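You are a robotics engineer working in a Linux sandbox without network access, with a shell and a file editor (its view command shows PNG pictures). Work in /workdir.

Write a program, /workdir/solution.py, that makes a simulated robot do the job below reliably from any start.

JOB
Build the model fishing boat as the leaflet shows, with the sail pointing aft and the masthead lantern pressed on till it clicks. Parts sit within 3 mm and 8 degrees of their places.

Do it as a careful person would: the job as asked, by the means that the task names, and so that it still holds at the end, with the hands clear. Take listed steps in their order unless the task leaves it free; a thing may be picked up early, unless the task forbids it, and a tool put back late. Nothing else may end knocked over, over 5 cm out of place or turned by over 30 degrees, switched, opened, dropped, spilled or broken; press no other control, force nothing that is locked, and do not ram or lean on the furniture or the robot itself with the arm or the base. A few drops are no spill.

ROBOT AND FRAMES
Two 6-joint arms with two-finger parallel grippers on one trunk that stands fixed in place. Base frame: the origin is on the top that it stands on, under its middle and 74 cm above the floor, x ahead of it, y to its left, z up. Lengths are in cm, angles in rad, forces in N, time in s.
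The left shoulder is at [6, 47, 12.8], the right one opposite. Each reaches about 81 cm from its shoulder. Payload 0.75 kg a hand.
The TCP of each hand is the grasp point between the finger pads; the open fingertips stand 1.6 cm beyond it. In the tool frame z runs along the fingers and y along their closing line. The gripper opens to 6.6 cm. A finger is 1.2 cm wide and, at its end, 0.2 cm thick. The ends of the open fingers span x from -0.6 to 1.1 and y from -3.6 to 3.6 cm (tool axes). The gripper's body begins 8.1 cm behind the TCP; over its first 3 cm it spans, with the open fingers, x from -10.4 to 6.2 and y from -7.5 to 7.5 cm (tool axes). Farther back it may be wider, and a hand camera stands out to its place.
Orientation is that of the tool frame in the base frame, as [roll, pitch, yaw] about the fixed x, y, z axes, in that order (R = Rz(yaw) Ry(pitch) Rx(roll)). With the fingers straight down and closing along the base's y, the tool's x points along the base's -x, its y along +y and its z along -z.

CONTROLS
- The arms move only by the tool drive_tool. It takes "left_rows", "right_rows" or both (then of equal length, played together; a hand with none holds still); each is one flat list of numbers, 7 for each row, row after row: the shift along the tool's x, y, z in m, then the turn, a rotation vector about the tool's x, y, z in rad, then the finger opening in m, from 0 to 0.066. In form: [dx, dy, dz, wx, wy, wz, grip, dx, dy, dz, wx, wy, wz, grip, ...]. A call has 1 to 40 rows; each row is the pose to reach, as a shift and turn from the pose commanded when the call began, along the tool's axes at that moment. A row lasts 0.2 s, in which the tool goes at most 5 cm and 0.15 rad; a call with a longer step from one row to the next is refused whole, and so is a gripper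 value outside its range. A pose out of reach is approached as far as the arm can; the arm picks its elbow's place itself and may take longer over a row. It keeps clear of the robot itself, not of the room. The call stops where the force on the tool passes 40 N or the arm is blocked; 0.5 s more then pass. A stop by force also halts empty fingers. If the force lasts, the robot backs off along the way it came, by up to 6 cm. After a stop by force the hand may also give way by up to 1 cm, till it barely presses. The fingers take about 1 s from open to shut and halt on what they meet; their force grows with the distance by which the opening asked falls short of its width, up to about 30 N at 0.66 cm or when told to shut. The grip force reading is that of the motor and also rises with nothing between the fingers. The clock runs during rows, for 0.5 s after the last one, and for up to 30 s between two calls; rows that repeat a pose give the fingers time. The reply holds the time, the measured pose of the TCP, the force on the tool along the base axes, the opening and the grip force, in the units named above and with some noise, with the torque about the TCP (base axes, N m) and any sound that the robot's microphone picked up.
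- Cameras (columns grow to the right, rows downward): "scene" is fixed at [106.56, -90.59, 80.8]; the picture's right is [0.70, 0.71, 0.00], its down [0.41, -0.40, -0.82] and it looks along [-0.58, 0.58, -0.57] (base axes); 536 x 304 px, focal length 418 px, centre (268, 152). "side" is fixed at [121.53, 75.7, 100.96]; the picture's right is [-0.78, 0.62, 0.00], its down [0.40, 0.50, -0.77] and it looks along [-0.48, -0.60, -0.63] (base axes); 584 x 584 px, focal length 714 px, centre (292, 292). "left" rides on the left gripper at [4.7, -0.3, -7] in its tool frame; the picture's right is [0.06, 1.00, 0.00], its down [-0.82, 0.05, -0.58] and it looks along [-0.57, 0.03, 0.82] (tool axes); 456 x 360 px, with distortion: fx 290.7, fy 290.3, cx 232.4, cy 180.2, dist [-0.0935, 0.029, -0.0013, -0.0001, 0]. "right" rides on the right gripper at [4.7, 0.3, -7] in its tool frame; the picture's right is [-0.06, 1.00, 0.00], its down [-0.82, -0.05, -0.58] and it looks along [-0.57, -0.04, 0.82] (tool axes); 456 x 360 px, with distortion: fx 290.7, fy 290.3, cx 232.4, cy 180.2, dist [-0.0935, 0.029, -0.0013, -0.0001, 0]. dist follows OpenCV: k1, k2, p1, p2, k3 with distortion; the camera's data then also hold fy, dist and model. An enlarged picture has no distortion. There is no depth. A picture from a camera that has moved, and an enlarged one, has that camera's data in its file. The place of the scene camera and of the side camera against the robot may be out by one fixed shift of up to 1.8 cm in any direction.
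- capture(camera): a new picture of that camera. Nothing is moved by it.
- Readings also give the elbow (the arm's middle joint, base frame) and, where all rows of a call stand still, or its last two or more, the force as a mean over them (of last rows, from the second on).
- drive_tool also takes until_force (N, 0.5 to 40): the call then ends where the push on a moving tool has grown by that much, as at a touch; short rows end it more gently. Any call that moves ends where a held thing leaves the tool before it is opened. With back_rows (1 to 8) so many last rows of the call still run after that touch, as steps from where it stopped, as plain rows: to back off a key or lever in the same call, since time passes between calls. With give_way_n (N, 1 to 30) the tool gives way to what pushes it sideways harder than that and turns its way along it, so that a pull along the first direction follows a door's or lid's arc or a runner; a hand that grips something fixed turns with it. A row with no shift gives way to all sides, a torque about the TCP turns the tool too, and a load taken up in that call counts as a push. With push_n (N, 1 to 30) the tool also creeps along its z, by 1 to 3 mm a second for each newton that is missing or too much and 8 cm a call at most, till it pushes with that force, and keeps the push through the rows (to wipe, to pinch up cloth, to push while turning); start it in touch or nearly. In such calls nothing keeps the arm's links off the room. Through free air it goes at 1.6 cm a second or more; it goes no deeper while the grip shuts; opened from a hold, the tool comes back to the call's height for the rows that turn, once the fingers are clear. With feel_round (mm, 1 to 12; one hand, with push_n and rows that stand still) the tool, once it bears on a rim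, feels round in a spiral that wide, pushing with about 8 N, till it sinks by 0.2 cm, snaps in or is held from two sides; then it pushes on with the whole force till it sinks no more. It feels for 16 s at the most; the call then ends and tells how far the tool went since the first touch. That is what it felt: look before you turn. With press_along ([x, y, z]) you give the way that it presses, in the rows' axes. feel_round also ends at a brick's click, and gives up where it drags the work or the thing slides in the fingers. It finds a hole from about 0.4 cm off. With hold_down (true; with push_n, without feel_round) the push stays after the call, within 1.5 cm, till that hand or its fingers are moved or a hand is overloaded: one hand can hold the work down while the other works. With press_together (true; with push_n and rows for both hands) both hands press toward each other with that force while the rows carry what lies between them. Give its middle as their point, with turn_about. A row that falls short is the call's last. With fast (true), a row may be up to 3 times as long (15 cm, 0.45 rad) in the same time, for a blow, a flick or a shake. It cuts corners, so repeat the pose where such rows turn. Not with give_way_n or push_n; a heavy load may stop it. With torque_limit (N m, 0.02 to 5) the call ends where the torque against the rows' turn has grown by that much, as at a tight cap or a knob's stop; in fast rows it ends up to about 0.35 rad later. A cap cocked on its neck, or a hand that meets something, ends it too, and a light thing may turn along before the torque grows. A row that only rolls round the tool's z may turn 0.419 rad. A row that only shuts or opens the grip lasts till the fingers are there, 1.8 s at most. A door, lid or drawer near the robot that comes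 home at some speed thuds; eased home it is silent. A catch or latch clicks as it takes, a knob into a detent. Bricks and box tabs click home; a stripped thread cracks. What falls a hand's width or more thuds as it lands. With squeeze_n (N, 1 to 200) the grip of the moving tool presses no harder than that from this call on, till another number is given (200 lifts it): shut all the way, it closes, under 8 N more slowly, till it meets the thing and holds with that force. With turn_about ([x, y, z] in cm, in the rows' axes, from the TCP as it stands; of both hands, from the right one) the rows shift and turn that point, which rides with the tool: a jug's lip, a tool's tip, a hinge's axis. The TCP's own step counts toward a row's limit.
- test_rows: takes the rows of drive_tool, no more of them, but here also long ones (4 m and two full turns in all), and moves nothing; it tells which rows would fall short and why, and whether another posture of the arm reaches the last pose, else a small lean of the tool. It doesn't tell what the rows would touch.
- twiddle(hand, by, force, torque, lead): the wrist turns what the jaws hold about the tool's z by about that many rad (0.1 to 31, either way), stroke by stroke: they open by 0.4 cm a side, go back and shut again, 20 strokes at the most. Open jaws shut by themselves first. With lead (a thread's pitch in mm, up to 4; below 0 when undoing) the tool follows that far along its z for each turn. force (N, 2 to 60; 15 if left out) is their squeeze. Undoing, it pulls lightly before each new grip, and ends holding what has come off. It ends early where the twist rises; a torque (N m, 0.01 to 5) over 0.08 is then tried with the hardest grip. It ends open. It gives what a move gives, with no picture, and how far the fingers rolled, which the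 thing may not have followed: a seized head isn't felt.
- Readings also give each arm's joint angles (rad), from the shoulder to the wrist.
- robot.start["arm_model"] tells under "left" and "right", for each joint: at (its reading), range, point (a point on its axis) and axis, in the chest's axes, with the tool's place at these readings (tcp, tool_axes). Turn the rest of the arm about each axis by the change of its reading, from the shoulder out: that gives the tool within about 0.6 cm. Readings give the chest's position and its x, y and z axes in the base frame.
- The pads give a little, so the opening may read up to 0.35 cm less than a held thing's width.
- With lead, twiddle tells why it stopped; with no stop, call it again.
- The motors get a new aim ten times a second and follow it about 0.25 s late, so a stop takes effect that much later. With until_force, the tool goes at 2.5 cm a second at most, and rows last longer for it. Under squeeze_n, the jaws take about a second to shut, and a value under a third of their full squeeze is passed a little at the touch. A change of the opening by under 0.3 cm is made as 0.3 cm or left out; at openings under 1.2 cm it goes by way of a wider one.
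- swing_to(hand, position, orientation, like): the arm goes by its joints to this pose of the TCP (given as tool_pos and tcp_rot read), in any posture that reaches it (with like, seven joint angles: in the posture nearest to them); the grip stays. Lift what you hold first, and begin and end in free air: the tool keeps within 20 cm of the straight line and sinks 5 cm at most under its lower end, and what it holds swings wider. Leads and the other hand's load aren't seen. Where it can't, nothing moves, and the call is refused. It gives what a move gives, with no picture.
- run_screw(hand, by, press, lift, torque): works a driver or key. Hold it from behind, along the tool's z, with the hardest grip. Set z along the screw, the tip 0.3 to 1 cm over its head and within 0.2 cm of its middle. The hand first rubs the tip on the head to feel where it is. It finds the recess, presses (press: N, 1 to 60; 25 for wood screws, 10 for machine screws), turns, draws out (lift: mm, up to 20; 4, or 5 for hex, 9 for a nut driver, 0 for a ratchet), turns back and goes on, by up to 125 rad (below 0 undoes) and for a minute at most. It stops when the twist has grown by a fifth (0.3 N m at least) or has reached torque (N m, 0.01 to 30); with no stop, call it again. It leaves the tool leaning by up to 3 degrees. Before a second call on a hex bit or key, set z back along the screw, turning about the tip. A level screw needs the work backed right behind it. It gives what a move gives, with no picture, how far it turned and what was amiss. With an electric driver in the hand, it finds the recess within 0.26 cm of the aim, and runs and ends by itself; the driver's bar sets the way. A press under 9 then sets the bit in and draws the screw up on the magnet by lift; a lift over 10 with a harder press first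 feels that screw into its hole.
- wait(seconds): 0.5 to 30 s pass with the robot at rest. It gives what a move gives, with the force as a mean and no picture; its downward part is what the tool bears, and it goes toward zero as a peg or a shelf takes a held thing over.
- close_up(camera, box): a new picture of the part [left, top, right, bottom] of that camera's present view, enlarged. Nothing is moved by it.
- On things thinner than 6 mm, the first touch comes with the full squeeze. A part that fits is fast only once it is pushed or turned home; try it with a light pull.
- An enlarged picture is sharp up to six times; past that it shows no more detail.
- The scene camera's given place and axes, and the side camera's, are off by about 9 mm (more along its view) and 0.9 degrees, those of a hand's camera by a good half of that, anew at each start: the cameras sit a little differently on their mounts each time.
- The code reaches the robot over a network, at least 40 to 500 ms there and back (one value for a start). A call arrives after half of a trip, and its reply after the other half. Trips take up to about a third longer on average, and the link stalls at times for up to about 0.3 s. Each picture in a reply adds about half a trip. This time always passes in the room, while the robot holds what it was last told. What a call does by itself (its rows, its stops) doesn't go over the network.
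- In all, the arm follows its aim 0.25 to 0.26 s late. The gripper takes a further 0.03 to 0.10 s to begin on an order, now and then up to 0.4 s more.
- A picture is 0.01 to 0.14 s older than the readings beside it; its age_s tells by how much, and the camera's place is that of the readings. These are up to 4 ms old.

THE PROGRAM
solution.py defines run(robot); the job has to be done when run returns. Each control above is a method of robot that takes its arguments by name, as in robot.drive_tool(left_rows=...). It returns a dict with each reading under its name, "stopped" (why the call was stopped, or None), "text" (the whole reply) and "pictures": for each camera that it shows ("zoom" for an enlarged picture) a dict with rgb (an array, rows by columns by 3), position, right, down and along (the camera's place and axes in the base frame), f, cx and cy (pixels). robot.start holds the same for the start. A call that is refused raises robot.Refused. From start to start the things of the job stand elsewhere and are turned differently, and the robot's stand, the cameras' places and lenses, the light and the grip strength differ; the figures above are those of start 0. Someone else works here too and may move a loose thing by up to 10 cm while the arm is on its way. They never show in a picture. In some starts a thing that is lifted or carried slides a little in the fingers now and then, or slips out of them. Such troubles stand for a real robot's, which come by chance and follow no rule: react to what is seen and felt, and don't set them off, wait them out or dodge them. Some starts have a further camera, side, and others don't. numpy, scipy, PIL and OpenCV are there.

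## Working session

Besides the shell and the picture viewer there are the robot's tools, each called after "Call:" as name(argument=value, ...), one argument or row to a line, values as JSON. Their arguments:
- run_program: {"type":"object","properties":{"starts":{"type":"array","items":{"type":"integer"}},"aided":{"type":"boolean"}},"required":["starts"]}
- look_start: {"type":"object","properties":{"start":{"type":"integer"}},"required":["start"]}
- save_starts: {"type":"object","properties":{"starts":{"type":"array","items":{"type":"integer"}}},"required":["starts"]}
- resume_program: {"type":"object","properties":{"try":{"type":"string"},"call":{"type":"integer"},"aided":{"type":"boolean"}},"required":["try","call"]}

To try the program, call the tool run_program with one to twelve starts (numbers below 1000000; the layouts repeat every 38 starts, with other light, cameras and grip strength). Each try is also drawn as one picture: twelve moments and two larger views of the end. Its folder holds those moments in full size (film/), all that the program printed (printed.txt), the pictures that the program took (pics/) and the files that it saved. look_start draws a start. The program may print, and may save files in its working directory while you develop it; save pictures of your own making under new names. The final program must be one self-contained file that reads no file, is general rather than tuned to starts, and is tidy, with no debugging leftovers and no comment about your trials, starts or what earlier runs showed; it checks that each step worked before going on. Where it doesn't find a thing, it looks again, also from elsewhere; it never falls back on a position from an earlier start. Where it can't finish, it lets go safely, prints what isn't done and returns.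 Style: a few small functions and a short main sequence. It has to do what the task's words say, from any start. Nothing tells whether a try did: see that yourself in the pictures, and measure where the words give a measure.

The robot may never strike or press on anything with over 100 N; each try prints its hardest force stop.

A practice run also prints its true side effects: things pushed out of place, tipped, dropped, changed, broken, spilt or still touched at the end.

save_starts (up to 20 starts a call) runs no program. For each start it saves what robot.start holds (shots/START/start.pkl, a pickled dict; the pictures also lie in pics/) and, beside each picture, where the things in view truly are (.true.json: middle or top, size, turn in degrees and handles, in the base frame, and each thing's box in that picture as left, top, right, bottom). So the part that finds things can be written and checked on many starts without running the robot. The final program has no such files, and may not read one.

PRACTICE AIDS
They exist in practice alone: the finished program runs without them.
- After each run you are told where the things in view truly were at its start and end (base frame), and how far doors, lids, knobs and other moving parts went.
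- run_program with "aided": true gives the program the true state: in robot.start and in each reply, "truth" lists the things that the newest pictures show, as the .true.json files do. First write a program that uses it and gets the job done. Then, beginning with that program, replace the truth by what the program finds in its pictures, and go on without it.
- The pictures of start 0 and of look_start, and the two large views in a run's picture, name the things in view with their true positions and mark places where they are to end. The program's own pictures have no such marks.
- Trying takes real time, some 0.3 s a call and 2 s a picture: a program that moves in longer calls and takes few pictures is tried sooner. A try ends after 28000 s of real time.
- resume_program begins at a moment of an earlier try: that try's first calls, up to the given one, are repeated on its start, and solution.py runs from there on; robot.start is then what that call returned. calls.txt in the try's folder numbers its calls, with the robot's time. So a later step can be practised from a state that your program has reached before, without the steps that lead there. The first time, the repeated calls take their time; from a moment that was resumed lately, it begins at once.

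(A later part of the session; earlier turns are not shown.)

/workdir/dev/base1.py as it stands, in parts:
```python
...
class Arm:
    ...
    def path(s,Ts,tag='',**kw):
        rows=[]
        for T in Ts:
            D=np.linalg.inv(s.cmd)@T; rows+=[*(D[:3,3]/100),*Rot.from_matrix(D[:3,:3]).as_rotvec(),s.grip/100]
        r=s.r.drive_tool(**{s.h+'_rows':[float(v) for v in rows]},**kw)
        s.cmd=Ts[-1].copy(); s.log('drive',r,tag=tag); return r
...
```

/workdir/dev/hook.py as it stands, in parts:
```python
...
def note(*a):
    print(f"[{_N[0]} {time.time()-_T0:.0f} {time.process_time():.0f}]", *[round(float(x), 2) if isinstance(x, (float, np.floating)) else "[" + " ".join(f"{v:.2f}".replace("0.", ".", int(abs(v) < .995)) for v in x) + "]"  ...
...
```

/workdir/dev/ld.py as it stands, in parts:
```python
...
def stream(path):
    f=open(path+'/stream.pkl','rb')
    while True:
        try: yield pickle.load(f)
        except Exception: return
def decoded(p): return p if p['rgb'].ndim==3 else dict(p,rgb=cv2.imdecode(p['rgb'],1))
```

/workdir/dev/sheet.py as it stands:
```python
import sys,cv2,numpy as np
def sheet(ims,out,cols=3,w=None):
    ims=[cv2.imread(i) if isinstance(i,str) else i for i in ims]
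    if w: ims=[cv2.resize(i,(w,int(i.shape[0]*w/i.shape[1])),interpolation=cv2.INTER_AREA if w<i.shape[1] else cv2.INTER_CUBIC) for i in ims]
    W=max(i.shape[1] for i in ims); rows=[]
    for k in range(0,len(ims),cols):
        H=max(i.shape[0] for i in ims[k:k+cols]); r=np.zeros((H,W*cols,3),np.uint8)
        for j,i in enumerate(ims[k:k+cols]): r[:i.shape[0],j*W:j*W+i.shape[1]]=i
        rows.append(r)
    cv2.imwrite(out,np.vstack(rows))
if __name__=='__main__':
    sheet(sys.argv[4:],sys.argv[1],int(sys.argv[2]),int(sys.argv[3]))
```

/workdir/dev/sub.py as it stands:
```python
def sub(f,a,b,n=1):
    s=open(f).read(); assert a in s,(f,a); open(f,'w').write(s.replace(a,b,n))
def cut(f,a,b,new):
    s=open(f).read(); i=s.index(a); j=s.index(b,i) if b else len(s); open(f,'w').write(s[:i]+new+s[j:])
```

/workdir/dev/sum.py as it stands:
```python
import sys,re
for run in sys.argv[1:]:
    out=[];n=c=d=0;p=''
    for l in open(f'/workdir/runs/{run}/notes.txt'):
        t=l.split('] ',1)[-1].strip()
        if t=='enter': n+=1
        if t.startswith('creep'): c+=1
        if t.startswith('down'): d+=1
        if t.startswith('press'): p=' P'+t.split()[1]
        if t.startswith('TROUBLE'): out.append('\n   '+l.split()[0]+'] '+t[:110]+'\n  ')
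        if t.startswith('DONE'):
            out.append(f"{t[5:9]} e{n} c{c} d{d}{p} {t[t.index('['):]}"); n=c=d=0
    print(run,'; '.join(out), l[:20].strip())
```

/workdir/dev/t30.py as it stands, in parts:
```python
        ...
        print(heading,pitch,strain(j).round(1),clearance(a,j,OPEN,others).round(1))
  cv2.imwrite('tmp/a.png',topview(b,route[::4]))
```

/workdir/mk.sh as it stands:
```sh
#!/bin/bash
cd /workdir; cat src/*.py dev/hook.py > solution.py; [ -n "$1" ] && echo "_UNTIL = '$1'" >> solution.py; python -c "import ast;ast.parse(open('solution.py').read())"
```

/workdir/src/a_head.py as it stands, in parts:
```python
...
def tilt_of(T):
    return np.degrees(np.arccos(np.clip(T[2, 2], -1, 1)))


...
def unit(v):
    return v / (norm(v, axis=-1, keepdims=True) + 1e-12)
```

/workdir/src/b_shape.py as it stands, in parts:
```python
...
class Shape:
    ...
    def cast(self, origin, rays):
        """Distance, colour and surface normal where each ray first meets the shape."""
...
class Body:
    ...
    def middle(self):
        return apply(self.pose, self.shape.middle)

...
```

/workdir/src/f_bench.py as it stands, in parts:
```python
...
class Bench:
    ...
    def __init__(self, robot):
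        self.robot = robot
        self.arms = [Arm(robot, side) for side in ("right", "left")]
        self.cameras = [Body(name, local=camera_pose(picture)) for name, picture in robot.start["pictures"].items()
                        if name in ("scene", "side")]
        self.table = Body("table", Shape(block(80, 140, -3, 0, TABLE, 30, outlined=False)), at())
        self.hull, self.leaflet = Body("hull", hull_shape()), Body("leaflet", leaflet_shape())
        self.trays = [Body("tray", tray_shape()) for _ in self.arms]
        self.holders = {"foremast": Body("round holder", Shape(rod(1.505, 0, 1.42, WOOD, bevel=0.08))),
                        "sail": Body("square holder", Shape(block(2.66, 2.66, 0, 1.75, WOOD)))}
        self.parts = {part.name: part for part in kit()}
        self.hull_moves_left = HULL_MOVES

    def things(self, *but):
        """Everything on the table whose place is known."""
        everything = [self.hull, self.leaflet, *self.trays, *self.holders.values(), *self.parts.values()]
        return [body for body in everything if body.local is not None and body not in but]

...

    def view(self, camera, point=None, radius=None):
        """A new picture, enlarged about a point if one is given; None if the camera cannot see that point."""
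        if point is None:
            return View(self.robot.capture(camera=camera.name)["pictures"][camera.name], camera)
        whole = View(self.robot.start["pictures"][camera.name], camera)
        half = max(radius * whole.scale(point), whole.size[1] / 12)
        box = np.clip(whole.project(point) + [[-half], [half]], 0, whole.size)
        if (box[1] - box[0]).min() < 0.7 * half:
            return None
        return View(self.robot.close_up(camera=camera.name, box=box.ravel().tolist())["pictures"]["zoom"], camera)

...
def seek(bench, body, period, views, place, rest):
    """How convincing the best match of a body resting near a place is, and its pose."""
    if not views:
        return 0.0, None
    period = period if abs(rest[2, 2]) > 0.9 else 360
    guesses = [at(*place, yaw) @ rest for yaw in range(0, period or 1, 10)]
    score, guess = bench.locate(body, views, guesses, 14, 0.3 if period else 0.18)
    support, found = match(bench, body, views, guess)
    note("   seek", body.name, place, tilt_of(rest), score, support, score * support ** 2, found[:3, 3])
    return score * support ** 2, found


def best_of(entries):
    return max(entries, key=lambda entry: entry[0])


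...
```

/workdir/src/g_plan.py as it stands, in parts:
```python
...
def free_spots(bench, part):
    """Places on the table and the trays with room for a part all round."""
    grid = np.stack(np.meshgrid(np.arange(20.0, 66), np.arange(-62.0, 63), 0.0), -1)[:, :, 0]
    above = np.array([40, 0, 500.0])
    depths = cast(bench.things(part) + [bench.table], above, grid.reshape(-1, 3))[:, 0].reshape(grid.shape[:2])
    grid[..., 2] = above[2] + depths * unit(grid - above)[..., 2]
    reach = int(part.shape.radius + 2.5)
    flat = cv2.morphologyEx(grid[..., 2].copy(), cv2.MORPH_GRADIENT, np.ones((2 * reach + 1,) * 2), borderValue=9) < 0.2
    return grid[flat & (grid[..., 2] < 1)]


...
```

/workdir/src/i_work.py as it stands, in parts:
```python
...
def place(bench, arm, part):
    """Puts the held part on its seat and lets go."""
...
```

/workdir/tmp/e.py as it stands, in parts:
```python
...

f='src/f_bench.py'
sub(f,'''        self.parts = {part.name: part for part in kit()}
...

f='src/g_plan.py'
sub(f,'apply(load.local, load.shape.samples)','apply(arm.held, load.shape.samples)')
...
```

```bash
cd /workdir && tail -22 runs/021_start19/notes.txt | grep -v CHECKP | cut -c1-170; grep "press\|snap" runs/021_start19/notes.txt | tail -4; python - <<'E'
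import sys; sys.path.insert(0,'dev')
from sub import *
f='src/f_bench.py'
sub(f,'''    def view(self, camera,''','''    def heights(self, places, *but):
        """The height of whatever is on top at each of these places."""
        above = np.array([40, 0, 900.0])
        return above[2] + cast(self.things(*but) + [self.table], above, places)[:, 0] * unit(places - above)[:, 2]

    def view(self, camera,''')
cut(f,'    note("   seek"','def best_of','''    borne = abs(bench.heights(body.middle[None], body)[0] - place[2]) < 0.25
    note("   seek", body.name, place, tilt_of(rest), score, support, borne, found[:3, 3])
    return score * support ** 2 * (1 if borne else 0.75) * (1 if tilt_of(rest) < 1 else 0.85), found


''')
f='src/g_plan.py'
cut(f,'    above = np.array([40, 0, 500.0])','    reach = int(part','    grid[..., 2] = bench.heights(grid.reshape(-1, 3), part).reshape(grid.shape[:2])\n')
E
```

```text
[572 1670 43] press 18.0 [.12 -.12 -.05] [3.6, -2.1, 18.5]
[573 1680 43] press 20.0 [.14 -.10 -.05] [4.8, -4.7, 22.0]
[574 1690 43] press 22.0 [.09 -.06 -.06] [2.8, -4.6, 21.3]
[575 1700 43] TEXT drive_tool ['heard: snap']
[582 1734 44]   look masthead lantern 0.78 0.83 0.79 hand [-.00 .03 .01 -.05 -.00 -.08] thing [-.10 -.29 .03 -.32 .45 -.01]
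[582 1734 44] DONE masthead lantern [.01 .01 -.02 .31 -.12]
[587 1746 46] inspect [.83 .79 .74 .63 .75 .75 .75 .61 .77 .75 .76 .79 .72] [.07 .05 .06 .02 .04 .05 .02 .08 .02 .03 .03 .05 .03]
[591 1752 49] inspect [.82 .79 .74 .63 .75 .75 .76 .61 .77 .76 .76 .79 .72] [.07 .05 .06 .03 .04 .05 .02 .09 .02 .02 .03 .04 .04]
[591 1752 49] end
[572 1670 43] press 18.0 [.12 -.12 -.05] [3.6, -2.1, 18.5]
[573 1680 43] press 20.0 [.14 -.10 -.05] [4.8, -4.7, 22.0]
[574 1690 43] press 22.0 [.09 -.06 -.06] [2.8, -4.6, 21.3]
[575 1700 43] TEXT drive_tool ['heard: snap']
```

Call:
save_starts(
  starts=[38,39,77,100,101,500,1000,1001,1002,1003,5000,5001,20000,20001,77777,123456,500000,654321,900001,999999],
)

```text
shots/38: start.pkl, pics/000_scene.true.json, pics/000_right.true.json, pics/000_left.true.json, pics/000_side.true.json
shots/39: start.pkl, pics/000_scene.true.json, pics/000_right.true.json, pics/000_left.true.json, pics/000_side.true.json
shots/77: start.pkl, pics/000_scene.true.json, pics/000_right.true.json, pics/000_left.true.json, pics/000_side.true.json
shots/100: start.pkl, pics/000_scene.true.json, pics/000_right.true.json, pics/000_left.true.json, pics/000_side.true.json
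shots/101: start.pkl, pics/000_scene.true.json, pics/000_right.true.json, pics/000_left.true.json, pics/000_side.true.json
shots/500: start.pkl, pics/000_scene.true.json, pics/000_right.true.json, pics/000_left.true.json, pics/000_side.true.json
shots/1000: start.pkl, pics/000_scene.true.json, pics/000_right.true.json, pics/000_left.true.json, pics/000_side.true.json
shots/1001: start.pkl, pics/000_scene.true.json, pics/000_right.true.json, pics/000_left.true.json, pics/000_side.true.json
shots/1002: start.pkl, pics/000_scene.true.json, pics/000_right.true.json, pics/000_left.true.json, pics/000_side.true.json
shots/1003: start.pkl, pics/000_scene.true.json, pics/000_right.true.json, pics/000_left.true.json, pics/000_side.true.json
shots/5000: start.pkl, pics/000_scene.true.json, pics/000_right.true.json, pics/000_left.true.json, pics/000_side.true.json
shots/5001: start.pkl, pics/000_scene.true.json, pics/000_right.true.json, pics/000_left.true.json, pics/000_side.true.json
shots/20000: start.pkl, pics/000_scene.true.json, pics/000_right.true.json, pics/000_left.true.json, pics/000_side.true.json
shots/20001: start.pkl, pics/000_scene.true.json, pics/000_right.true.json, pics/000_left.true.json, pics/000_side.true.json
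shots/77777: start.pkl, pics/000_scene.true.json, pics/000_right.true.json, pics/000_left.true.json, pics/000_side.true.json
shots/123456: start.pkl, pics/000_scene.true.json, pics/000_right.true.json, pics/000_left.true.json, pics/000_side.true.json
shots/500000: start.pkl, pics/000_scene.true.json, pics/000_right.true.json, pics/000_left.true.json, pics/000_side.true.json
shots/654321: start.pkl, pics/000_scene.true.json, pics/000_right.true.json, pics/000_left.true.json, pics/000_side.true.json
shots/900001: start.pkl, pics/000_scene.true.json, pics/000_right.true.json, pics/000_left.true.json, pics/000_side.true.json
shots/999999: start.pkl, pics/000_scene.true.json, pics/000_right.true.json, pics/000_left.true.json, pics/000_side.true.json
```

```bash
cd /workdir && for s in $(ls shots); do echo -n "$s:$(ls shots/$s/pics | grep -c 'side.png') "; done
```

```text
0:1 1:1 10:1 100:1 1000:1 1001:1 1002:1 1003:1 101:1 11:1 12:1 123456:1 13:1 14:1 15:1 16:1 17:1 18:1 19:1 2:1 20:1 20000:1 20001:1 21:1 22:1 23:1 24:1 25:1 26:1 27:1 28:1 29:1 3:1 30:1 31:1 32:1 33:1 34:1 35:1 36:1 37:1 38:1 39:1 4:1 5:1 500:1 5000:1 500000:1 5001:1 6:1 654321:1 7:1 77:1 77777:1 8:1 9:1 900001:1 999999:1 
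```

```bash
cd /workdir && ./mk.sh
```

```text
(no output)
```

Call:
run_program(
  starts=[0,5,115,123,131,147],
)

```text
start 0: the program ran to its end; ended at 965 s after 574 calls; force stops 0; side effects: none; picture: runs/023_start0/film.png
truly, at the start (base frame, cm): model boat hull middle [49.0, -5.0, 6.2], turned 90.0 degrees; cabin block middle [47.8, -39.9, 1.7], turned 93.0 degrees; wheelhouse block middle [47.3, -30.9, 1.9], turned 93.0 degrees; wheelhouse roof middle [56.3, -39.5, 1.7], turned 93.0 degrees; boat funnel middle [55.3, -30.5, 3.1], turned 93.0 degrees; red side lantern middle [64.4, -41.1, 1.4], turned 93.0 degrees; green side lantern middle [64.1, -35.6, 1.4], turned 93.0 degrees; model lifebuoy middle [63.8, -29.6, 1.0], turned 93.0 degrees; foremast middle [43.4, 24.2, 6.5], turned 91.0 degrees; mizzen sail middle [43.2, 32.7, 6.0], turned 91.0 degrees; hatch cover middle [51.8, 24.9, 1.4], turned 91.0 degrees; model capstan middle [51.6, 34.4, 1.8], turned 91.0 degrees; lookout barrel middle [60.3, 25.1, 1.2], turned 91.0 degrees; masthead lantern middle [60.1, 34.6, 1.6], turned 91.0 degrees; boat leaflet middle [19.3, -1.6, 13.3], turned 91.0 degrees; teal parts tray middle [51.7, 29.4, 1.2], turned 91.0 degrees
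truly, at the end (base frame, cm): model boat hull middle [40.8, 3.4, 6.2], turned 73.0 degrees; cabin block middle [39.5, -0.9, 7.4], turned 73.0 degrees; wheelhouse block middle [39.5, -0.9, 10.0], turned 73.0 degrees; wheelhouse roof middle [39.4, -0.9, 12.6], turned 73.0 degrees; boat funnel middle [37.9, -6.1, 8.8], turned 150.0 degrees; red side lantern middle [38.4, 1.6, 13.5], turned 137.0 degrees; green side lantern middle [41.6, 0.6, 13.5], turned 96.0 degrees; model lifebuoy middle [39.0, -2.3, 13.1], turned 128.0 degrees; foremast middle [42.9, 10.5, 12.2], turned 73.0 degrees; mizzen sail middle [36.2, -11.8, 11.7], turned 73.0 degrees; hatch cover middle [41.4, 5.7, 7.2], turned 72.0 degrees; model capstan middle [44.0, 14.4, 7.5], turned 47.0 degrees; lookout barrel middle [42.9, 10.5, 14.9], turned 72.0 degrees; masthead lantern middle [42.9, 10.5, 18.4], turned 62.0 degrees; teal parts tray middle [55.6, -35.5, 0.6], turned 93.0 degrees; teal parts tray middle [51.7, 29.4, 1.2], turned 91.0 degrees
The boat is built.

start 5: the program ran to its end; ended at 795 s after 515 calls; force stops 0; side effects: none; picture: runs/023_start5/film.png
truly, at the start (base frame, cm): model boat hull middle [49.0, 5.0, 6.2], turned 90.0 degrees; cabin block middle [45.2, -32.6, 1.7], turned 99.0 degrees; wheelhouse block middle [43.8, -23.7, 1.9], turned 99.0 degrees; wheelhouse roof middle [53.6, -31.2, 1.7], turned 99.0 degrees; boat funnel middle [51.7, -22.4, 3.1], turned 99.0 degrees; red side lantern middle [61.8, -31.9, 1.4], turned 99.0 degrees; green side lantern middle [60.9, -26.5, 1.4], turned 99.0 degrees; model lifebuoy middle [60.0, -20.5, 1.0], turned 99.0 degrees; foremast middle [45.7, 33.7, 6.5], turned 86.0 degrees; mizzen sail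 middle [46.3, 42.2, 6.0], turned 86.0 degrees; hatch cover middle [54.2, 33.6, 1.4], turned 86.0 degrees; model capstan middle [54.9, 43.1, 1.8], turned 86.0 degrees; lookout barrel middle [62.7, 33.0, 1.2], turned 86.0 degrees; masthead lantern middle [63.4, 42.5, 1.6], turned 86.0 degrees; boat leaflet middle [20.2, -3.1, 13.3], turned 100.0 degrees; teal parts tray middle [52.5, -27.3, 0.6], turned 99.0 degrees
truly, at the end (base frame, cm): model boat hull middle [41.2, 7.6, 6.2], turned 80.0 degrees; cabin block middle [40.5, 3.2, 7.4], turned 80.0 degrees; wheelhouse block middle [40.4, 3.2, 10.0], turned 80.0 degrees; wheelhouse roof middle [40.4, 3.2, 12.6], turned 80.0 degrees; boat funnel middle [39.5, -2.1, 8.8], turned 159.0 degrees; red side lantern middle [39.0, 5.5, 13.5], turned 135.0 degrees; green side lantern middle [42.4, 4.9, 13.5], turned 100.0 degrees; model lifebuoy middle [40.1, 1.7, 13.1], turned 133.0 degrees; foremast middle [42.6, 14.9, 12.2], turned 57.0 degrees; mizzen sail middle [38.4, -8.0, 11.7], turned 80.0 degrees; hatch cover middle [41.7, 10.0, 7.2], turned 80.0 degrees; model capstan middle [43.3, 18.9, 7.5], turned 20.0 degrees; lookout barrel middle [42.6, 14.9, 14.9], turned 55.0 degrees; masthead lantern middle [42.5, 14.9, 18.4], turned 37.0 degrees; teal parts tray middle [54.4, 38.1, 1.2], turned 86.0 degrees; teal parts tray middle [52.5, -27.3, 0.6], turned 99.0 degrees
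The boat is built.

start 115: the program ran to its end; ended at 1080 s after 585 calls; force stops 0; side effects: none; picture: runs/023_start115/film.png
truly, at the start (base frame, cm): model boat hull middle [49.3, -1.9, 6.2], turned -170.0 degrees; cabin block middle [44.9, -26.0, 1.7], turned 86.0 degrees; wheelhouse block middle [45.5, -17.0, 1.9], turned 86.0 degrees; wheelhouse roof middle [53.3, -26.5, 1.7], turned 86.0 degrees; boat funnel middle [53.4, -17.5, 3.1], turned 86.0 degrees; red side lantern middle [61.2, -29.1, 1.4], turned 86.0 degrees; green side lantern middle [61.6, -23.6, 1.4], turned 86.0 degrees; model lifebuoy middle [62.0, -17.6, 1.0], turned 86.0 degrees; foremast middle [47.1, 34.0, 6.5], turned 89.0 degrees; mizzen sail middle [47.2, 42.5, 6.0], turned 89.0 degrees; hatch cover middle [55.6, 34.4, 1.4], turned 89.0 degrees; model capstan middle [55.7, 43.9, 1.8], turned 89.0 degrees; lookout barrel middle [64.1, 34.2, 1.2], turned 89.0 degrees; masthead lantern middle [64.2, 43.7, 1.6], turned 89.0 degrees
truly, at the end (base frame, cm): model boat hull middle [37.9, 7.1, 6.2], turned 98.0 degrees; cabin block middle [38.6, 2.6, 7.4], turned 98.0 degrees; wheelhouse block middle [38.6, 2.6, 10.0], turned 98.0 degrees; wheelhouse roof middle [38.5, 2.6, 12.6], turned 98.0 degrees; boat funnel middle [39.3, -2.7, 8.8], turned 142.0 degrees; red side lantern middle [36.6, 4.5, 13.5], turned 138.0 degrees; green side lantern middle [39.9, 4.9, 13.5], turned 102.0 degrees; model lifebuoy middle [38.7, 1.1, 13.1], turned 117.0 degrees; foremast middle [36.9, 14.4, 12.2], turned 59.0 degrees; mizzen sail middle [40.2, -8.6, 11.7], turned 98.0 degrees; hatch cover middle [37.6, 9.5, 7.2], turned 98.0 degrees; model capstan middle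 [36.3, 18.5, 7.5], turned 53.0 degrees; lookout barrel middle [36.9, 14.4, 14.9], turned 111.0 degrees; masthead lantern middle [36.9, 14.4, 18.4], turned 66.0 degrees; teal parts tray middle [55.6, 38.8, 1.2], turned 89.0 degrees
Trouble: the hull is not seen where it should be
The boat is built.

start 123: the program ran to its end; ended at 1367 s after 616 calls; force stops 0; side effects: none; picture: runs/023_start123/film.png
truly, at the start (base frame, cm): model boat hull middle [49.1, -12.1, 6.2], turned 17.0 degrees; cabin block middle [47.5, -41.0, 1.7], turned 89.0 degrees; wheelhouse block middle [47.7, -32.0, 1.9], turned 89.0 degrees; wheelhouse roof middle [56.0, -41.2, 1.7], turned 89.0 degrees; boat funnel middle [55.7, -32.2, 3.1], turned 89.0 degrees; red side lantern middle [63.9, -43.4, 1.4], turned 89.0 degrees; green side lantern middle [64.1, -37.9, 1.4], turned 89.0 degrees; model lifebuoy middle [64.2, -31.9, 1.0], turned 89.0 degrees; foremast middle [46.3, 22.7, 6.5], turned 89.0 degrees; mizzen sail middle [46.5, 31.3, 6.0], turned 89.0 degrees; hatch cover middle [54.8, 23.1, 1.4], turned 89.0 degrees; model capstan middle [55.0, 32.6, 1.8], turned 89.0 degrees; lookout barrel middle [63.3, 23.0, 1.2], turned 89.0 degrees; masthead lantern middle [63.5, 32.5, 1.6], turned 89.0 degrees; boat leaflet middle [19.7, -10.0, 13.3], turned 86.0 degrees; teal parts tray middle [54.9, 27.6, 1.2], turned 89.0 degrees
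truly, at the end (base frame, cm): model boat hull middle [39.0, 2.2, 6.2], turned 78.0 degrees; cabin block middle [38.1, -2.2, 7.4], turned -102.0 degrees; wheelhouse block middle [38.1, -2.2, 10.0], turned 78.0 degrees; wheelhouse roof middle [38.1, -2.2, 12.6], turned 77.0 degrees; boat funnel middle [36.9, -7.5, 8.8], turned 153.0 degrees; red side lantern middle [36.8, 0.2, 13.5], turned 145.0 degrees; green side lantern middle [40.2, -0.5, 13.5], turned 115.0 degrees; model lifebuoy middle [37.7, -3.7, 13.1], turned 130.0 degrees; foremast middle [40.6, 9.4, 12.2], turned 76.0 degrees; mizzen sail middle [35.7, -13.3, 11.7], turned 78.0 degrees; hatch cover middle [39.5, 4.6, 7.2], turned 77.0 degrees; model capstan middle [41.5, 13.4, 7.5], turned 48.0 degrees; lookout barrel middle [40.6, 9.5, 14.9], turned 74.0 degrees; masthead lantern middle [40.6, 9.4, 18.4], turned 52.0 degrees; teal parts tray middle [55.6, -37.2, 0.6], turned 89.0 degrees; teal parts tray middle [54.8, 27.6, 1.2], turned 89.0 degrees
Trouble: stopped in row 8 (right hand): the held thing left the tool
Trouble: stopped in row 10 (right hand): the held thing left the tool
The boat is built.

start 131: the program ran to its end; ended at 992 s after 569 calls; force stops 0; side effects: none; picture: runs/023_start131/film.png
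truly, at the start (base frame, cm): model boat hull middle [51.3, 2.8, 6.2], turned -9.0 degrees; cabin block middle [46.9, -27.7, 1.7], turned 84.0 degrees; wheelhouse block middle [47.8, -18.7, 1.9], turned 84.0 degrees; wheelhouse roof middle [55.4, -28.5, 1.7], turned 84.0 degrees; boat funnel middle [55.7, -19.5, 3.1], turned 84.0 degrees; red side lantern middle [63.1, -31.3, 1.4], turned 84.0 degrees; green side lantern middle [63.7, -25.8, 1.4], turned 84.0 degrees; model lifebuoy middle [64.2, -19.8, 1.0], turned 84.0 degrees; foremast middle [43.5, 31.0, 6.5], turned 90.0 degrees; mizzen sail middle [43.5, 39.5, 6.0], turned 90.0 degrees; hatch cover middle [52.0, 31.5, 1.4], turned 90.0 degrees; model capstan middle [52.0, 41.0, 1.8], turned 90.0 degrees; lookout barrel middle [60.5, 31.5, 1.2], turned 90.0 degrees; masthead lantern middle [60.5, 41.0, 1.6], turned 90.0 degrees; boat leaflet middle [18.9, 3.7, 13.3], turned 96.0 degrees; teal parts tray middle [52.0, 36.0, 1.2], turned 90.0 degrees
truly, at the end (base frame, cm): model boat hull middle [37.6, 7.2, 6.2], turned 88.0 degrees; cabin block middle [37.4, 2.8, 7.4], turned 88.0 degrees; wheelhouse block middle [37.4, 2.7, 10.0], turned 88.0 degrees; wheelhouse roof middle [37.4, 2.7, 12.6], turned 88.0 degrees; boat funnel middle [37.2, -2.7, 8.8], turned 145.0 degrees; red side lantern middle [35.8, 4.8, 13.5], turned 134.0 degrees; green side lantern middle [39.1, 4.7, 13.5], turned 88.0 degrees; model lifebuoy middle [37.3, 1.2, 13.1], turned 115.0 degrees; foremast middle [37.9, 14.7, 12.2], turned 67.0 degrees; mizzen sail middle [37.0, -8.6, 11.7], turned 88.0 degrees; hatch cover middle [37.7, 9.7, 7.2], turned 88.0 degrees; model capstan middle [38.1, 18.7, 7.5], turned 19.0 degrees; lookout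 barrel middle [37.8, 14.7, 14.9], turned 62.0 degrees; masthead lantern middle [37.9, 14.7, 18.4], turned 50.0 degrees; teal parts tray middle [52.0, 36.0, 1.2], turned 90.0 degrees; teal parts tray middle [55.3, -24.5, 0.6], turned 84.0 degrees
Trouble: the capstan is not seen where it should be
The boat is built.

start 147: the program ran to its end; ended at 989 s after 615 calls; force stops 0; side effects: none; picture: runs/023_start147/film.png
truly, at the start (base frame, cm): model boat hull middle [50.4, -12.7, 6.2], turned -22.0 degrees; cabin block middle [44.0, -40.0, 1.7], turned 90.0 degrees; wheelhouse block middle [44.0, -31.0, 1.9], turned 90.0 degrees; wheelhouse roof middle [52.5, -40.0, 1.7], turned 90.0 degrees; boat funnel middle [52.0, -31.0, 3.1], turned 90.0 degrees; red side lantern middle [60.5, -42.0, 1.4], turned 90.0 degrees; green side lantern middle [60.5, -36.5, 1.4], turned 90.0 degrees; model lifebuoy middle [60.5, -30.5, 1.0], turned 90.0 degrees; foremast middle [44.9, 22.1, 6.5], turned 88.0 degrees; mizzen sail middle [45.3, 30.6, 6.0], turned 88.0 degrees; hatch cover middle [53.5, 22.3, 1.4], turned 88.0 degrees; model capstan middle [53.8, 31.8, 1.8], turned 88.0 degrees; lookout barrel middle [61.9, 21.9, 1.2], turned 88.0 degrees; masthead lantern middle [62.3, 31.4, 1.6], turned 88.0 degrees
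truly, at the end (base frame, cm): model boat hull middle [39.2, 0.7, 6.2], turned 75.0 degrees; cabin block middle [38.1, -3.6, 7.4], turned 75.0 degrees; wheelhouse block middle [38.1, -3.6, 10.0], turned 75.0 degrees; wheelhouse roof middle [38.1, -3.7, 12.6], turned 75.0 degrees; boat funnel middle [36.6, -8.9, 8.8], turned 141.0 degrees; red side lantern middle [37.0, -1.2, 13.5], turned 124.0 degrees; green side lantern middle [40.3, -2.1, 13.5], turned 101.0 degrees; model lifebuoy middle [37.7, -5.1, 13.1], turned 129.0 degrees; foremast middle [41.2, 7.8, 12.2], turned 69.0 degrees; mizzen sail middle [35.1, -14.6, 11.7], turned 75.0 degrees; hatch cover middle [39.9, 3.0, 7.2], turned 75.0 degrees; model capstan middle [42.3, 11.8, 7.5], turned 54.0 degrees; lookout barrel middle [41.2, 7.8, 14.9], turned 96.0 degrees; masthead lantern middle [41.2, 7.8, 18.4], turned 52.0 degrees; teal parts tray middle [52.0, -36.0, 0.6], turned 90.0 degrees; teal parts tray middle [53.6, 26.7, 1.2], turned 88.0 degrees
Trouble: stopped in row 8 (right hand): the held thing left the tool
The boat is built.
```

```bash
cd /workdir; python dev/sum.py 023_start{0,5,115,131,147} | sed -E 's/ \[[-0-9. ]{12,}\]//g'; sed -n '/CHECKPOINT cabin/,/DONE cabin/p' runs/023_start123/notes.txt | grep -v "creep\|  gap\|enter" | cut -c1-150 | sed -E 's/^\[([0-9]+) [0-9]+ [0-9]+\] */\1 /' | grep -v "seek.* 0\.[0-4][0-9]* \(True\|False\)"; grep -B3 -A8 TROUBLE runs/023_start147/notes.txt | cut -c1-150
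```

```text
023_start0 cabi e1 c4 d1; whee e2 c5 d1; roof e2 c3 d1; red  e1 c2 d1; gree e1 c2 d1; life e1 c8 d1; funn e1 c3 d1; sail e2 c3 d1; hatc e6 c2 d1; caps e2 c3 d1; fore e2 c3 d1; barr e1 c2 d1; mast e1 c2 d1 P22.0 end
023_start5 cabi e1 c6 d1; whee e2 c2 d1; roof e2 c3 d1; red  e1 c2 d1; gree e1 c3 d1; life e1 c3 d1; funn e1 c3 d1; sail e1 c3 d1; hatc e1 c2 d1; caps e1 c1 d1; fore e1 c2 d1; barr e1 c6 d1; mast e1 c2 d1 P18.0 end
023_start115 
   [33] TROUBLE the hull is not seen where it should be
  ; cabi e1 c4 d1; whee e1 c2 d1; roof e1 c2 d1; red  e2 c3 d1; gree e1 c2 d1; life e2 c2 d1; funn e3 c3 d1; sail e2 c2 d1; hatc e2 c3 d1; caps e1 c2 d1; fore e2 c2 d1; barr e1 c2 d1; mast e1 c3 d1 P24.0; pres e0 c3 d0 P28.0 end
023_start131 cabi e1 c6 d1; whee e1 c2 d1; roof e1 c3 d1; red  e1 c2 d1; gree e1 c3 d1; life e1 c2 d1; funn e1 c2 d1; sail e4 c2 d1; hatc e1 c4 d1; 
   [387] TROUBLE the capstan is not seen where it should be
  ; caps e1 c3 d1; fore e1 c2 d1; barr e2 c4 d1; mast e2 c3 d1 P10.0 end
023_start147 cabi e3 c6 d1; whee e2 c3 d1; 
   [162] TROUBLE stopped in row 8 (right hand): the held thing left the tool
  ; roof e1 c5 d1; red  e1 c2 d1; gree e1 c3 d1; life e1 c3 d1; funn e1 c3 d1; sail e1 c2 d1; hatc e2 c3 d1; caps e1 c2 d1; fore e2 c2 d1; barr e2 c4 d1; mast e1 c3 d1 P14.0; pres e0 c3 d0 P24.0 end
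27 CHECKPOINT cabin
29 berth inf 2.94 0.95
29 hull right 4.45 12.0 [41.61 -2.50] 66.59
33 look hull 0.8 0.8 0.78 hand [-.06 .11 -.01 -.20 .25 -.24] thing [.00 .01 .00 .00 -.00 .01]
35 look hull 0.82 0.82 0.82 hand [-.02 -.00 -.01 -.02 -.03 -.00] thing [.02 .00 .00 .00 .00 .02]
43 grip 4.46 4.45 29.4
44 look hull 0.81 0.81 0.82 hand [.00 .00 .00 .00 -.00 -.00] thing [.02 -.05 -.02 -.06 .08 .01]
51 hull found 0.75 [42.40 -3.13] 64.16
51 berth 4.83 1.82 0.9
51 hull left 3.45 20.0 [40.79 2.72] 74.16
56 look hull 0.79 0.79 0.78 hand [.01 .01 .04 .10 .25 .10] thing [.00 .01 .00 .00 -.00 .00]
58 look hull 0.81 0.81 0.8 hand [.04 .04 -.05 -.09 -.09 .13] thing [.03 .02 .00 -.00 -.00 .15]
63 grip 3.46 3.45 29.2
64 look hull 0.81 0.81 0.81 hand [.00 .00 .00 .00 .00 -.00] thing [-.02 -.01 .06 .03 -.05 -.04]
72 hull found 0.76 [40.48 2.19] 71.82
72 berth 2.69 1.81 0.91
72 hull left 3.45 12.0 [40.89 4.10] 81.82
76 look hull 0.79 0.79 0.78 hand [-.00 .01 .02 .18 .28 .07] thing [-.00 .00 .00 .00 .00 .01]
78 look hull 0.82 0.82 0.82 hand [-.00 .02 .00 -.15 -.08 .00] thing [.00 -.02 -.00 .00 .00 -.02]
80 grip 3.46 3.45 29.1
81 look hull 0.81 0.81 0.82 hand [.00 .00 .00 .00 -.00 .00] thing [-.01 -.00 .04 .11 -.04 -.01]
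88 hull found 0.76 [40.21 3.30] 77.89
88 berth 0.84 0.84 0.84
88 plan right 1.43
88 PICK cabin right 12.0 12.01 5.0
92 look cabin 0.84 0.72 0.79 hand [-.09 -.00 -.08 .09 -.09 -.11] thing [.01 -.00 -.00 -.01 -.01 .00]
94 look cabin 0.83 0.76 0.77 hand [-.00 .00 .02 -.04 .23 .14] thing [.01 .00 -.00 .03 .01 .28]
96 grip 4.9 5.0 29.2
97 look cabin 0.83 0.74 0.78 hand [-.01 .00 .02 -.07 .09 -.06] thing [-.03 .02 .03 -.10 -.26 -.05]
99 TEXT drive_tool ['stopped in row 8 (right hand): the held thing left the tool; the commanded pose is now the measured one']
99 TROUBLE stopped in row 8 (right hand): the held thing left the tool
108 hull found 0.76 [40.22 3.29] 77.88
110 sighting cabin 0.13 [39.14 -1.03 6.15] 4.7
112 sighting cabin 0.07 [50.91 -32.02 7.34] 1.9
120 seek cabin [56.84 -36.09 .50] 0.0 0.58 0.84 True [49.90 -37.08 .51]
120 seek cabin [56.84 -36.09 .50] 180.0 0.59 0.84 True [49.91 -37.09 2.85]
120 seek cabin [58.00 -25.00 .00] 0.0 0.52 0.83 False [49.88 -37.13 .44]
120 seek cabin [58.00 -25.00 .00] 180.0 0.5 0.83 False [49.87 -37.13 2.78]
120 seek cabin [58.00 -50.00 .00] 0.0 0.49 0.84 False [49.88 -37.11 .46]
120 seek cabin [58.00 -50.00 .00] 180.0 0.51 0.83 False [49.88 -37.11 2.81]
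120 sighting cabin 0.41 [49.90 -37.08 .51] 0.06
120 plan right 1.76
120 PICK cabin right 12.0 11.94 5.0
124 look cabin 0.85 0.0 0.78 hand [.03 .13 -.03 -.02 .17 -.14] thing [-.00 -.01 .00 -.01 -.02 .01]
126 look cabin 0.84 0.0 0.77 hand [-.01 .08 .01 .10 .28 .14] thing [.01 .01 -.00 -.04 -.01 -.12]
130 grip 4.9 5.0 29.5
131 look cabin 0.84 0.0 0.76 hand [.02 -.10 .01 -.05 -.05 .03] thing [.06 .02 .01 -.09 -.05 -.36]
137 look cabin 0.79 0.79 0.79 hand [.01 -.01 .02 -.14 -.08 -.10] thing [.00 -.00 -.01 .19 .07 .20]
137 offset [-.07 .24 7.77 .27 .52 -.41]
141 look cabin 0.79 0.8 0.8 hand [-.02 .01 -.01 -.02 .01 -.02] thing [-.00 -.00 .01 .02 -.12 -.13]
141 offset [.04 .28 6.81 .15 .04 .33]
146 look cabin 0.8 0.81 0.8 hand [.01 -.02 -.01 -.05 -.03 .01] thing [.00 .00 -.01 -.02 .09 .06]
146 offset [.00 .02 5.42 -.41 .19 -.13]
146 down 2
150 look cabin 0.8 0.8 0.79 hand [-.02 -.01 -.01 .09 .10 .06] thing [-.00 .01 -.00 .08 -.01 -.02]
150 offset [-.03 .04 .04 .03 -.04 -.16]
156 look cabin 0.83 0.81 0.8 hand [.00 .02 -.01 .04 -.05 -.04] thing [-.00 -.01 -.00 -.26 .07 -.01]
156 DONE cabin [-.04 .03 .03 -.23 .09]
612 CHECKPOINT cabin
612 CHECKPOINT wheelhouse
612 CHECKPOINT roof
612 CHECKPOINT red lantern
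612 CHECKPOINT green lantern
612 CHECKPOINT lifebuoy
612 CHECKPOINT funnel
612 CHECKPOINT sail
612 CHECKPOINT hatch cover
612 CHECKPOINT capstan
612 CHECKPOINT foremast
612 CHECKPOINT barrel
612 CHECKPOINT masthead lantern
616 inspect [.83 .78 .74 .67 .76 .67 .71 .71 .70 .75 .77 .77 .77] [.05 .04 .05 .03 .02 .03 .03 .10 .05 .04 .06 .07 .06]
616 end
[159 602 79]  grip 5.32 5.4 27.9
[160 603 79]   look roof 0.78 0.72 0.77 hand [-.02 -.02 -.02 -.01 .07 .10] thing [-.01 -.02 -.02 -.10 -.07 .09]
[162 614 80] TEXT drive_tool ['stopped in row 8 (right hand): the held thing left the tool; the commanded pose is now the measured one']
[162 614 80] TROUBLE stopped in row 8 (right hand): the held thing left the tool
[171 631 81] hull found 0.76 [39.12 -.73] 74.78
[173 634 81]  sighting roof 0.1 [37.88 -4.78 11.39] 3.25
[175 637 82]  sighting roof 0.06 [52.49 -33.70 9.72] 1.66
[183 645 84]    seek roof [51.98 -37.40 .50] 0.0 0.34 0.82 True [52.44 -37.16 .51]
[183 647 86]    seek roof [51.98 -37.40 .50] 90.0 0.19 0.45 True [55.09 -36.91 3.78]
[183 651 89]    seek roof [51.98 -37.40 .50] 90.0 0.18 0.42 True [54.83 -37.33 3.20]
[183 653 91]    seek roof [51.98 -37.40 .50] 90.0 0.19 0.44 True [55.09 -36.89 3.78]
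[183 656 93]    seek roof [51.98 -37.40 .50] 90.0 0.18 0.41 True [54.88 -37.37 3.18]
```

View /workdir/runs/023_start123/film.png

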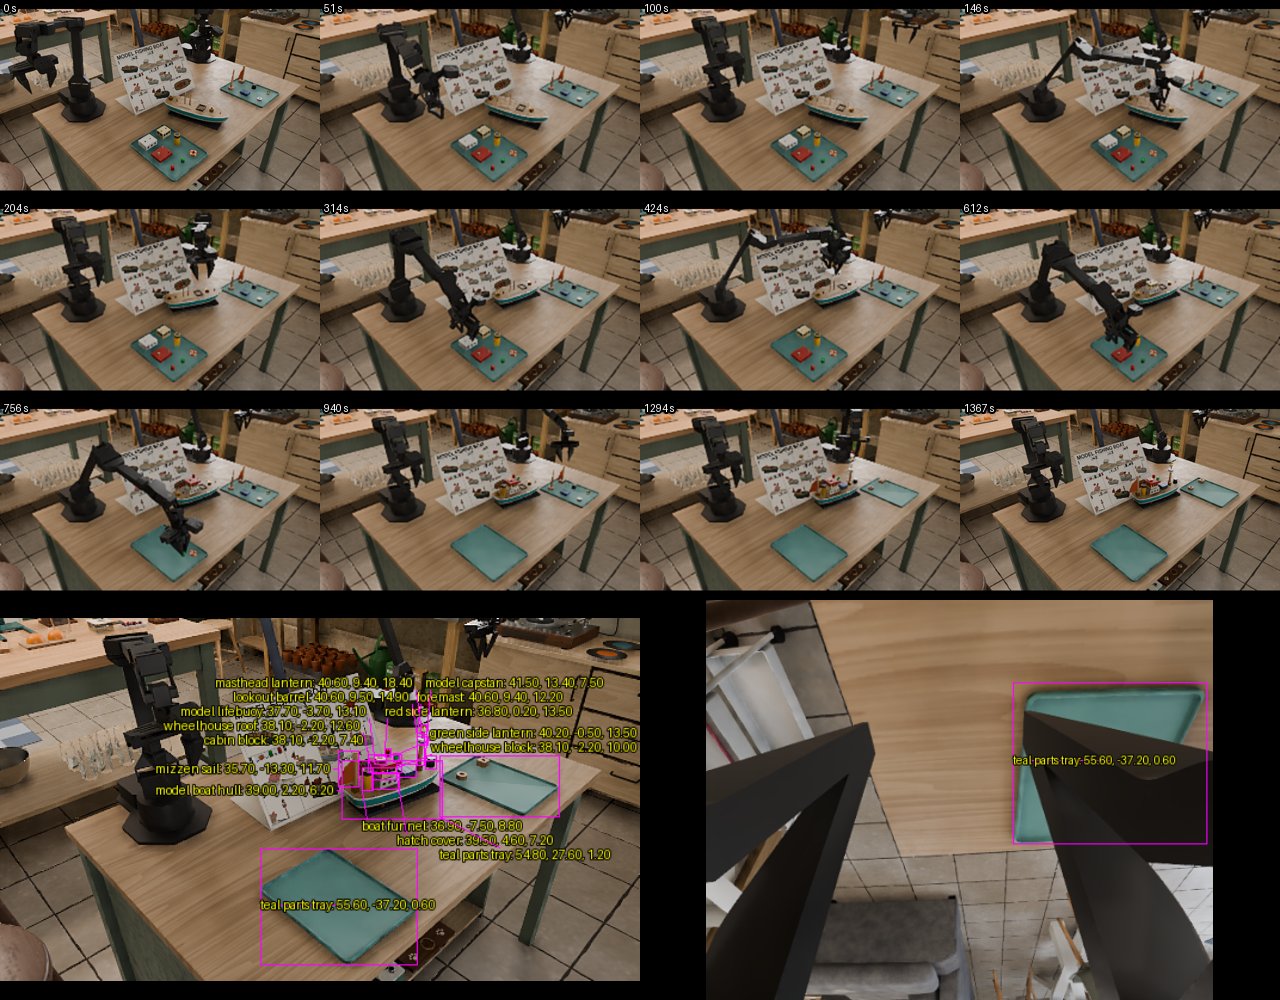

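```bash
cd /workdir && cat > dev/pics.py <<'E'
from ld import *
run=sys.argv[1]; want=[int(x) for x in sys.argv[2:]]; ims=[]
for n,(name,kw,r) in enumerate(stream('runs/'+run)):
    if n in want:
        for k,p in r.get('pictures',{}).items():
            im=decoded(p)['rgb'][:,:,::-1]; im=cv2.resize(im,(int(im.shape[1]*420/im.shape[0]),420),interpolation=cv2.INTER_CUBIC); im=np.ascontiguousarray(np.pad(im,((0,0),(0,max(0,532-im.shape[1])),(0,0)))[:,:532])
            cv2.putText(im,str(n),(5,20),0,.7,(0,255,255),2); ims.append(im)
    if n>max(want): break
while len(ims)%3 and len(ims)>3: ims.append(ims[0]*0)
cv2.imwrite('tmp/a.png',np.vstack([np.hstack(ims[i:i+3]) for i in range(0,len(ims),3)]))
E
python dev/pics.py 023_start123 90 91 92 122 123 124; awk '/TROUBLE/{n++} n==2' runs/023_start123/notes.txt | sed '/DONE/q' | grep -v "creep\|  gap\|enter\|offset" | cut -c1-150 | sed -E 's/^\[([0-9]+) [0-9]+ [0-9]+\] */\1 /' | grep -v "seek.* 0\.[0-4][0-9]* \(True\|False\)"
```

```text
167 TROUBLE stopped in row 10 (right hand): the held thing left the tool
176 hull found 0.76 [40.22 3.28] 77.9
178 sighting wheelhouse 0.08 [39.02 -1.19 8.64] 1.45
180 sighting wheelhouse 0.06 [49.33 -30.90 4.54] 2.93
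188 seek wheelhouse [56.85 -36.11 .50] 0.0 0.57 0.82 True [49.02 -29.84 .50]
188 seek wheelhouse [56.85 -36.11 .50] 180.0 0.48 0.55 True [49.04 -29.83 3.27]
188 seek wheelhouse [58.00 -25.00 .00] 0.0 0.47 0.8 False [49.01 -29.87 .44]
188 sighting wheelhouse 0.39 [49.02 -29.84 .50] 0.11
188 plan right 0.74
188 PICK wheelhouse right 12.0 12.0 4.0
192 look wheelhouse 0.84 0.73 0.76 hand [-.02 -.01 -.02 -.04 .04 -.08] thing [-.00 .01 .00 -.02 -.03 .06]
194 look wheelhouse 0.83 0.79 0.79 hand [.01 .02 .04 .10 -.02 .05] thing [.01 .03 .00 -.02 -.00 .16]
196 grip 3.89 4.0 29.4
197 look wheelhouse 0.81 0.75 0.78 hand [.01 .02 -.01 -.01 .03 -.11] thing [-.02 .03 .00 .17 -.14 .12]
202 look wheelhouse 0.77 0.78 0.78 hand [-.00 .03 .02 -.03 -.04 -.02] thing [-.00 -.00 -.01 -.04 -.34 .18]
206 look wheelhouse 0.77 0.78 0.79 hand [-.01 -.02 -.02 -.05 .03 -.07] thing [-.00 .00 .00 -.00 .00 -.01]
211 look wheelhouse 0.75 0.79 0.79 hand [.01 -.02 -.01 .10 -.03 .04] thing [-.00 .00 .00 .05 -.03 -.00]
211 down 2
215 look wheelhouse 0.76 0.81 0.79 hand [-.03 .00 -.01 -.07 -.01 .04] thing [.01 .00 -.01 -.03 .12 -.10]
221 look wheelhouse 0.75 0.8 0.79 hand [.01 .01 .02 .05 -.05 -.13] thing [.03 -.01 .01 .07 -.13 -.13]
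221 DONE wheelhouse [.02 .03 .03 .10 -.03]
```

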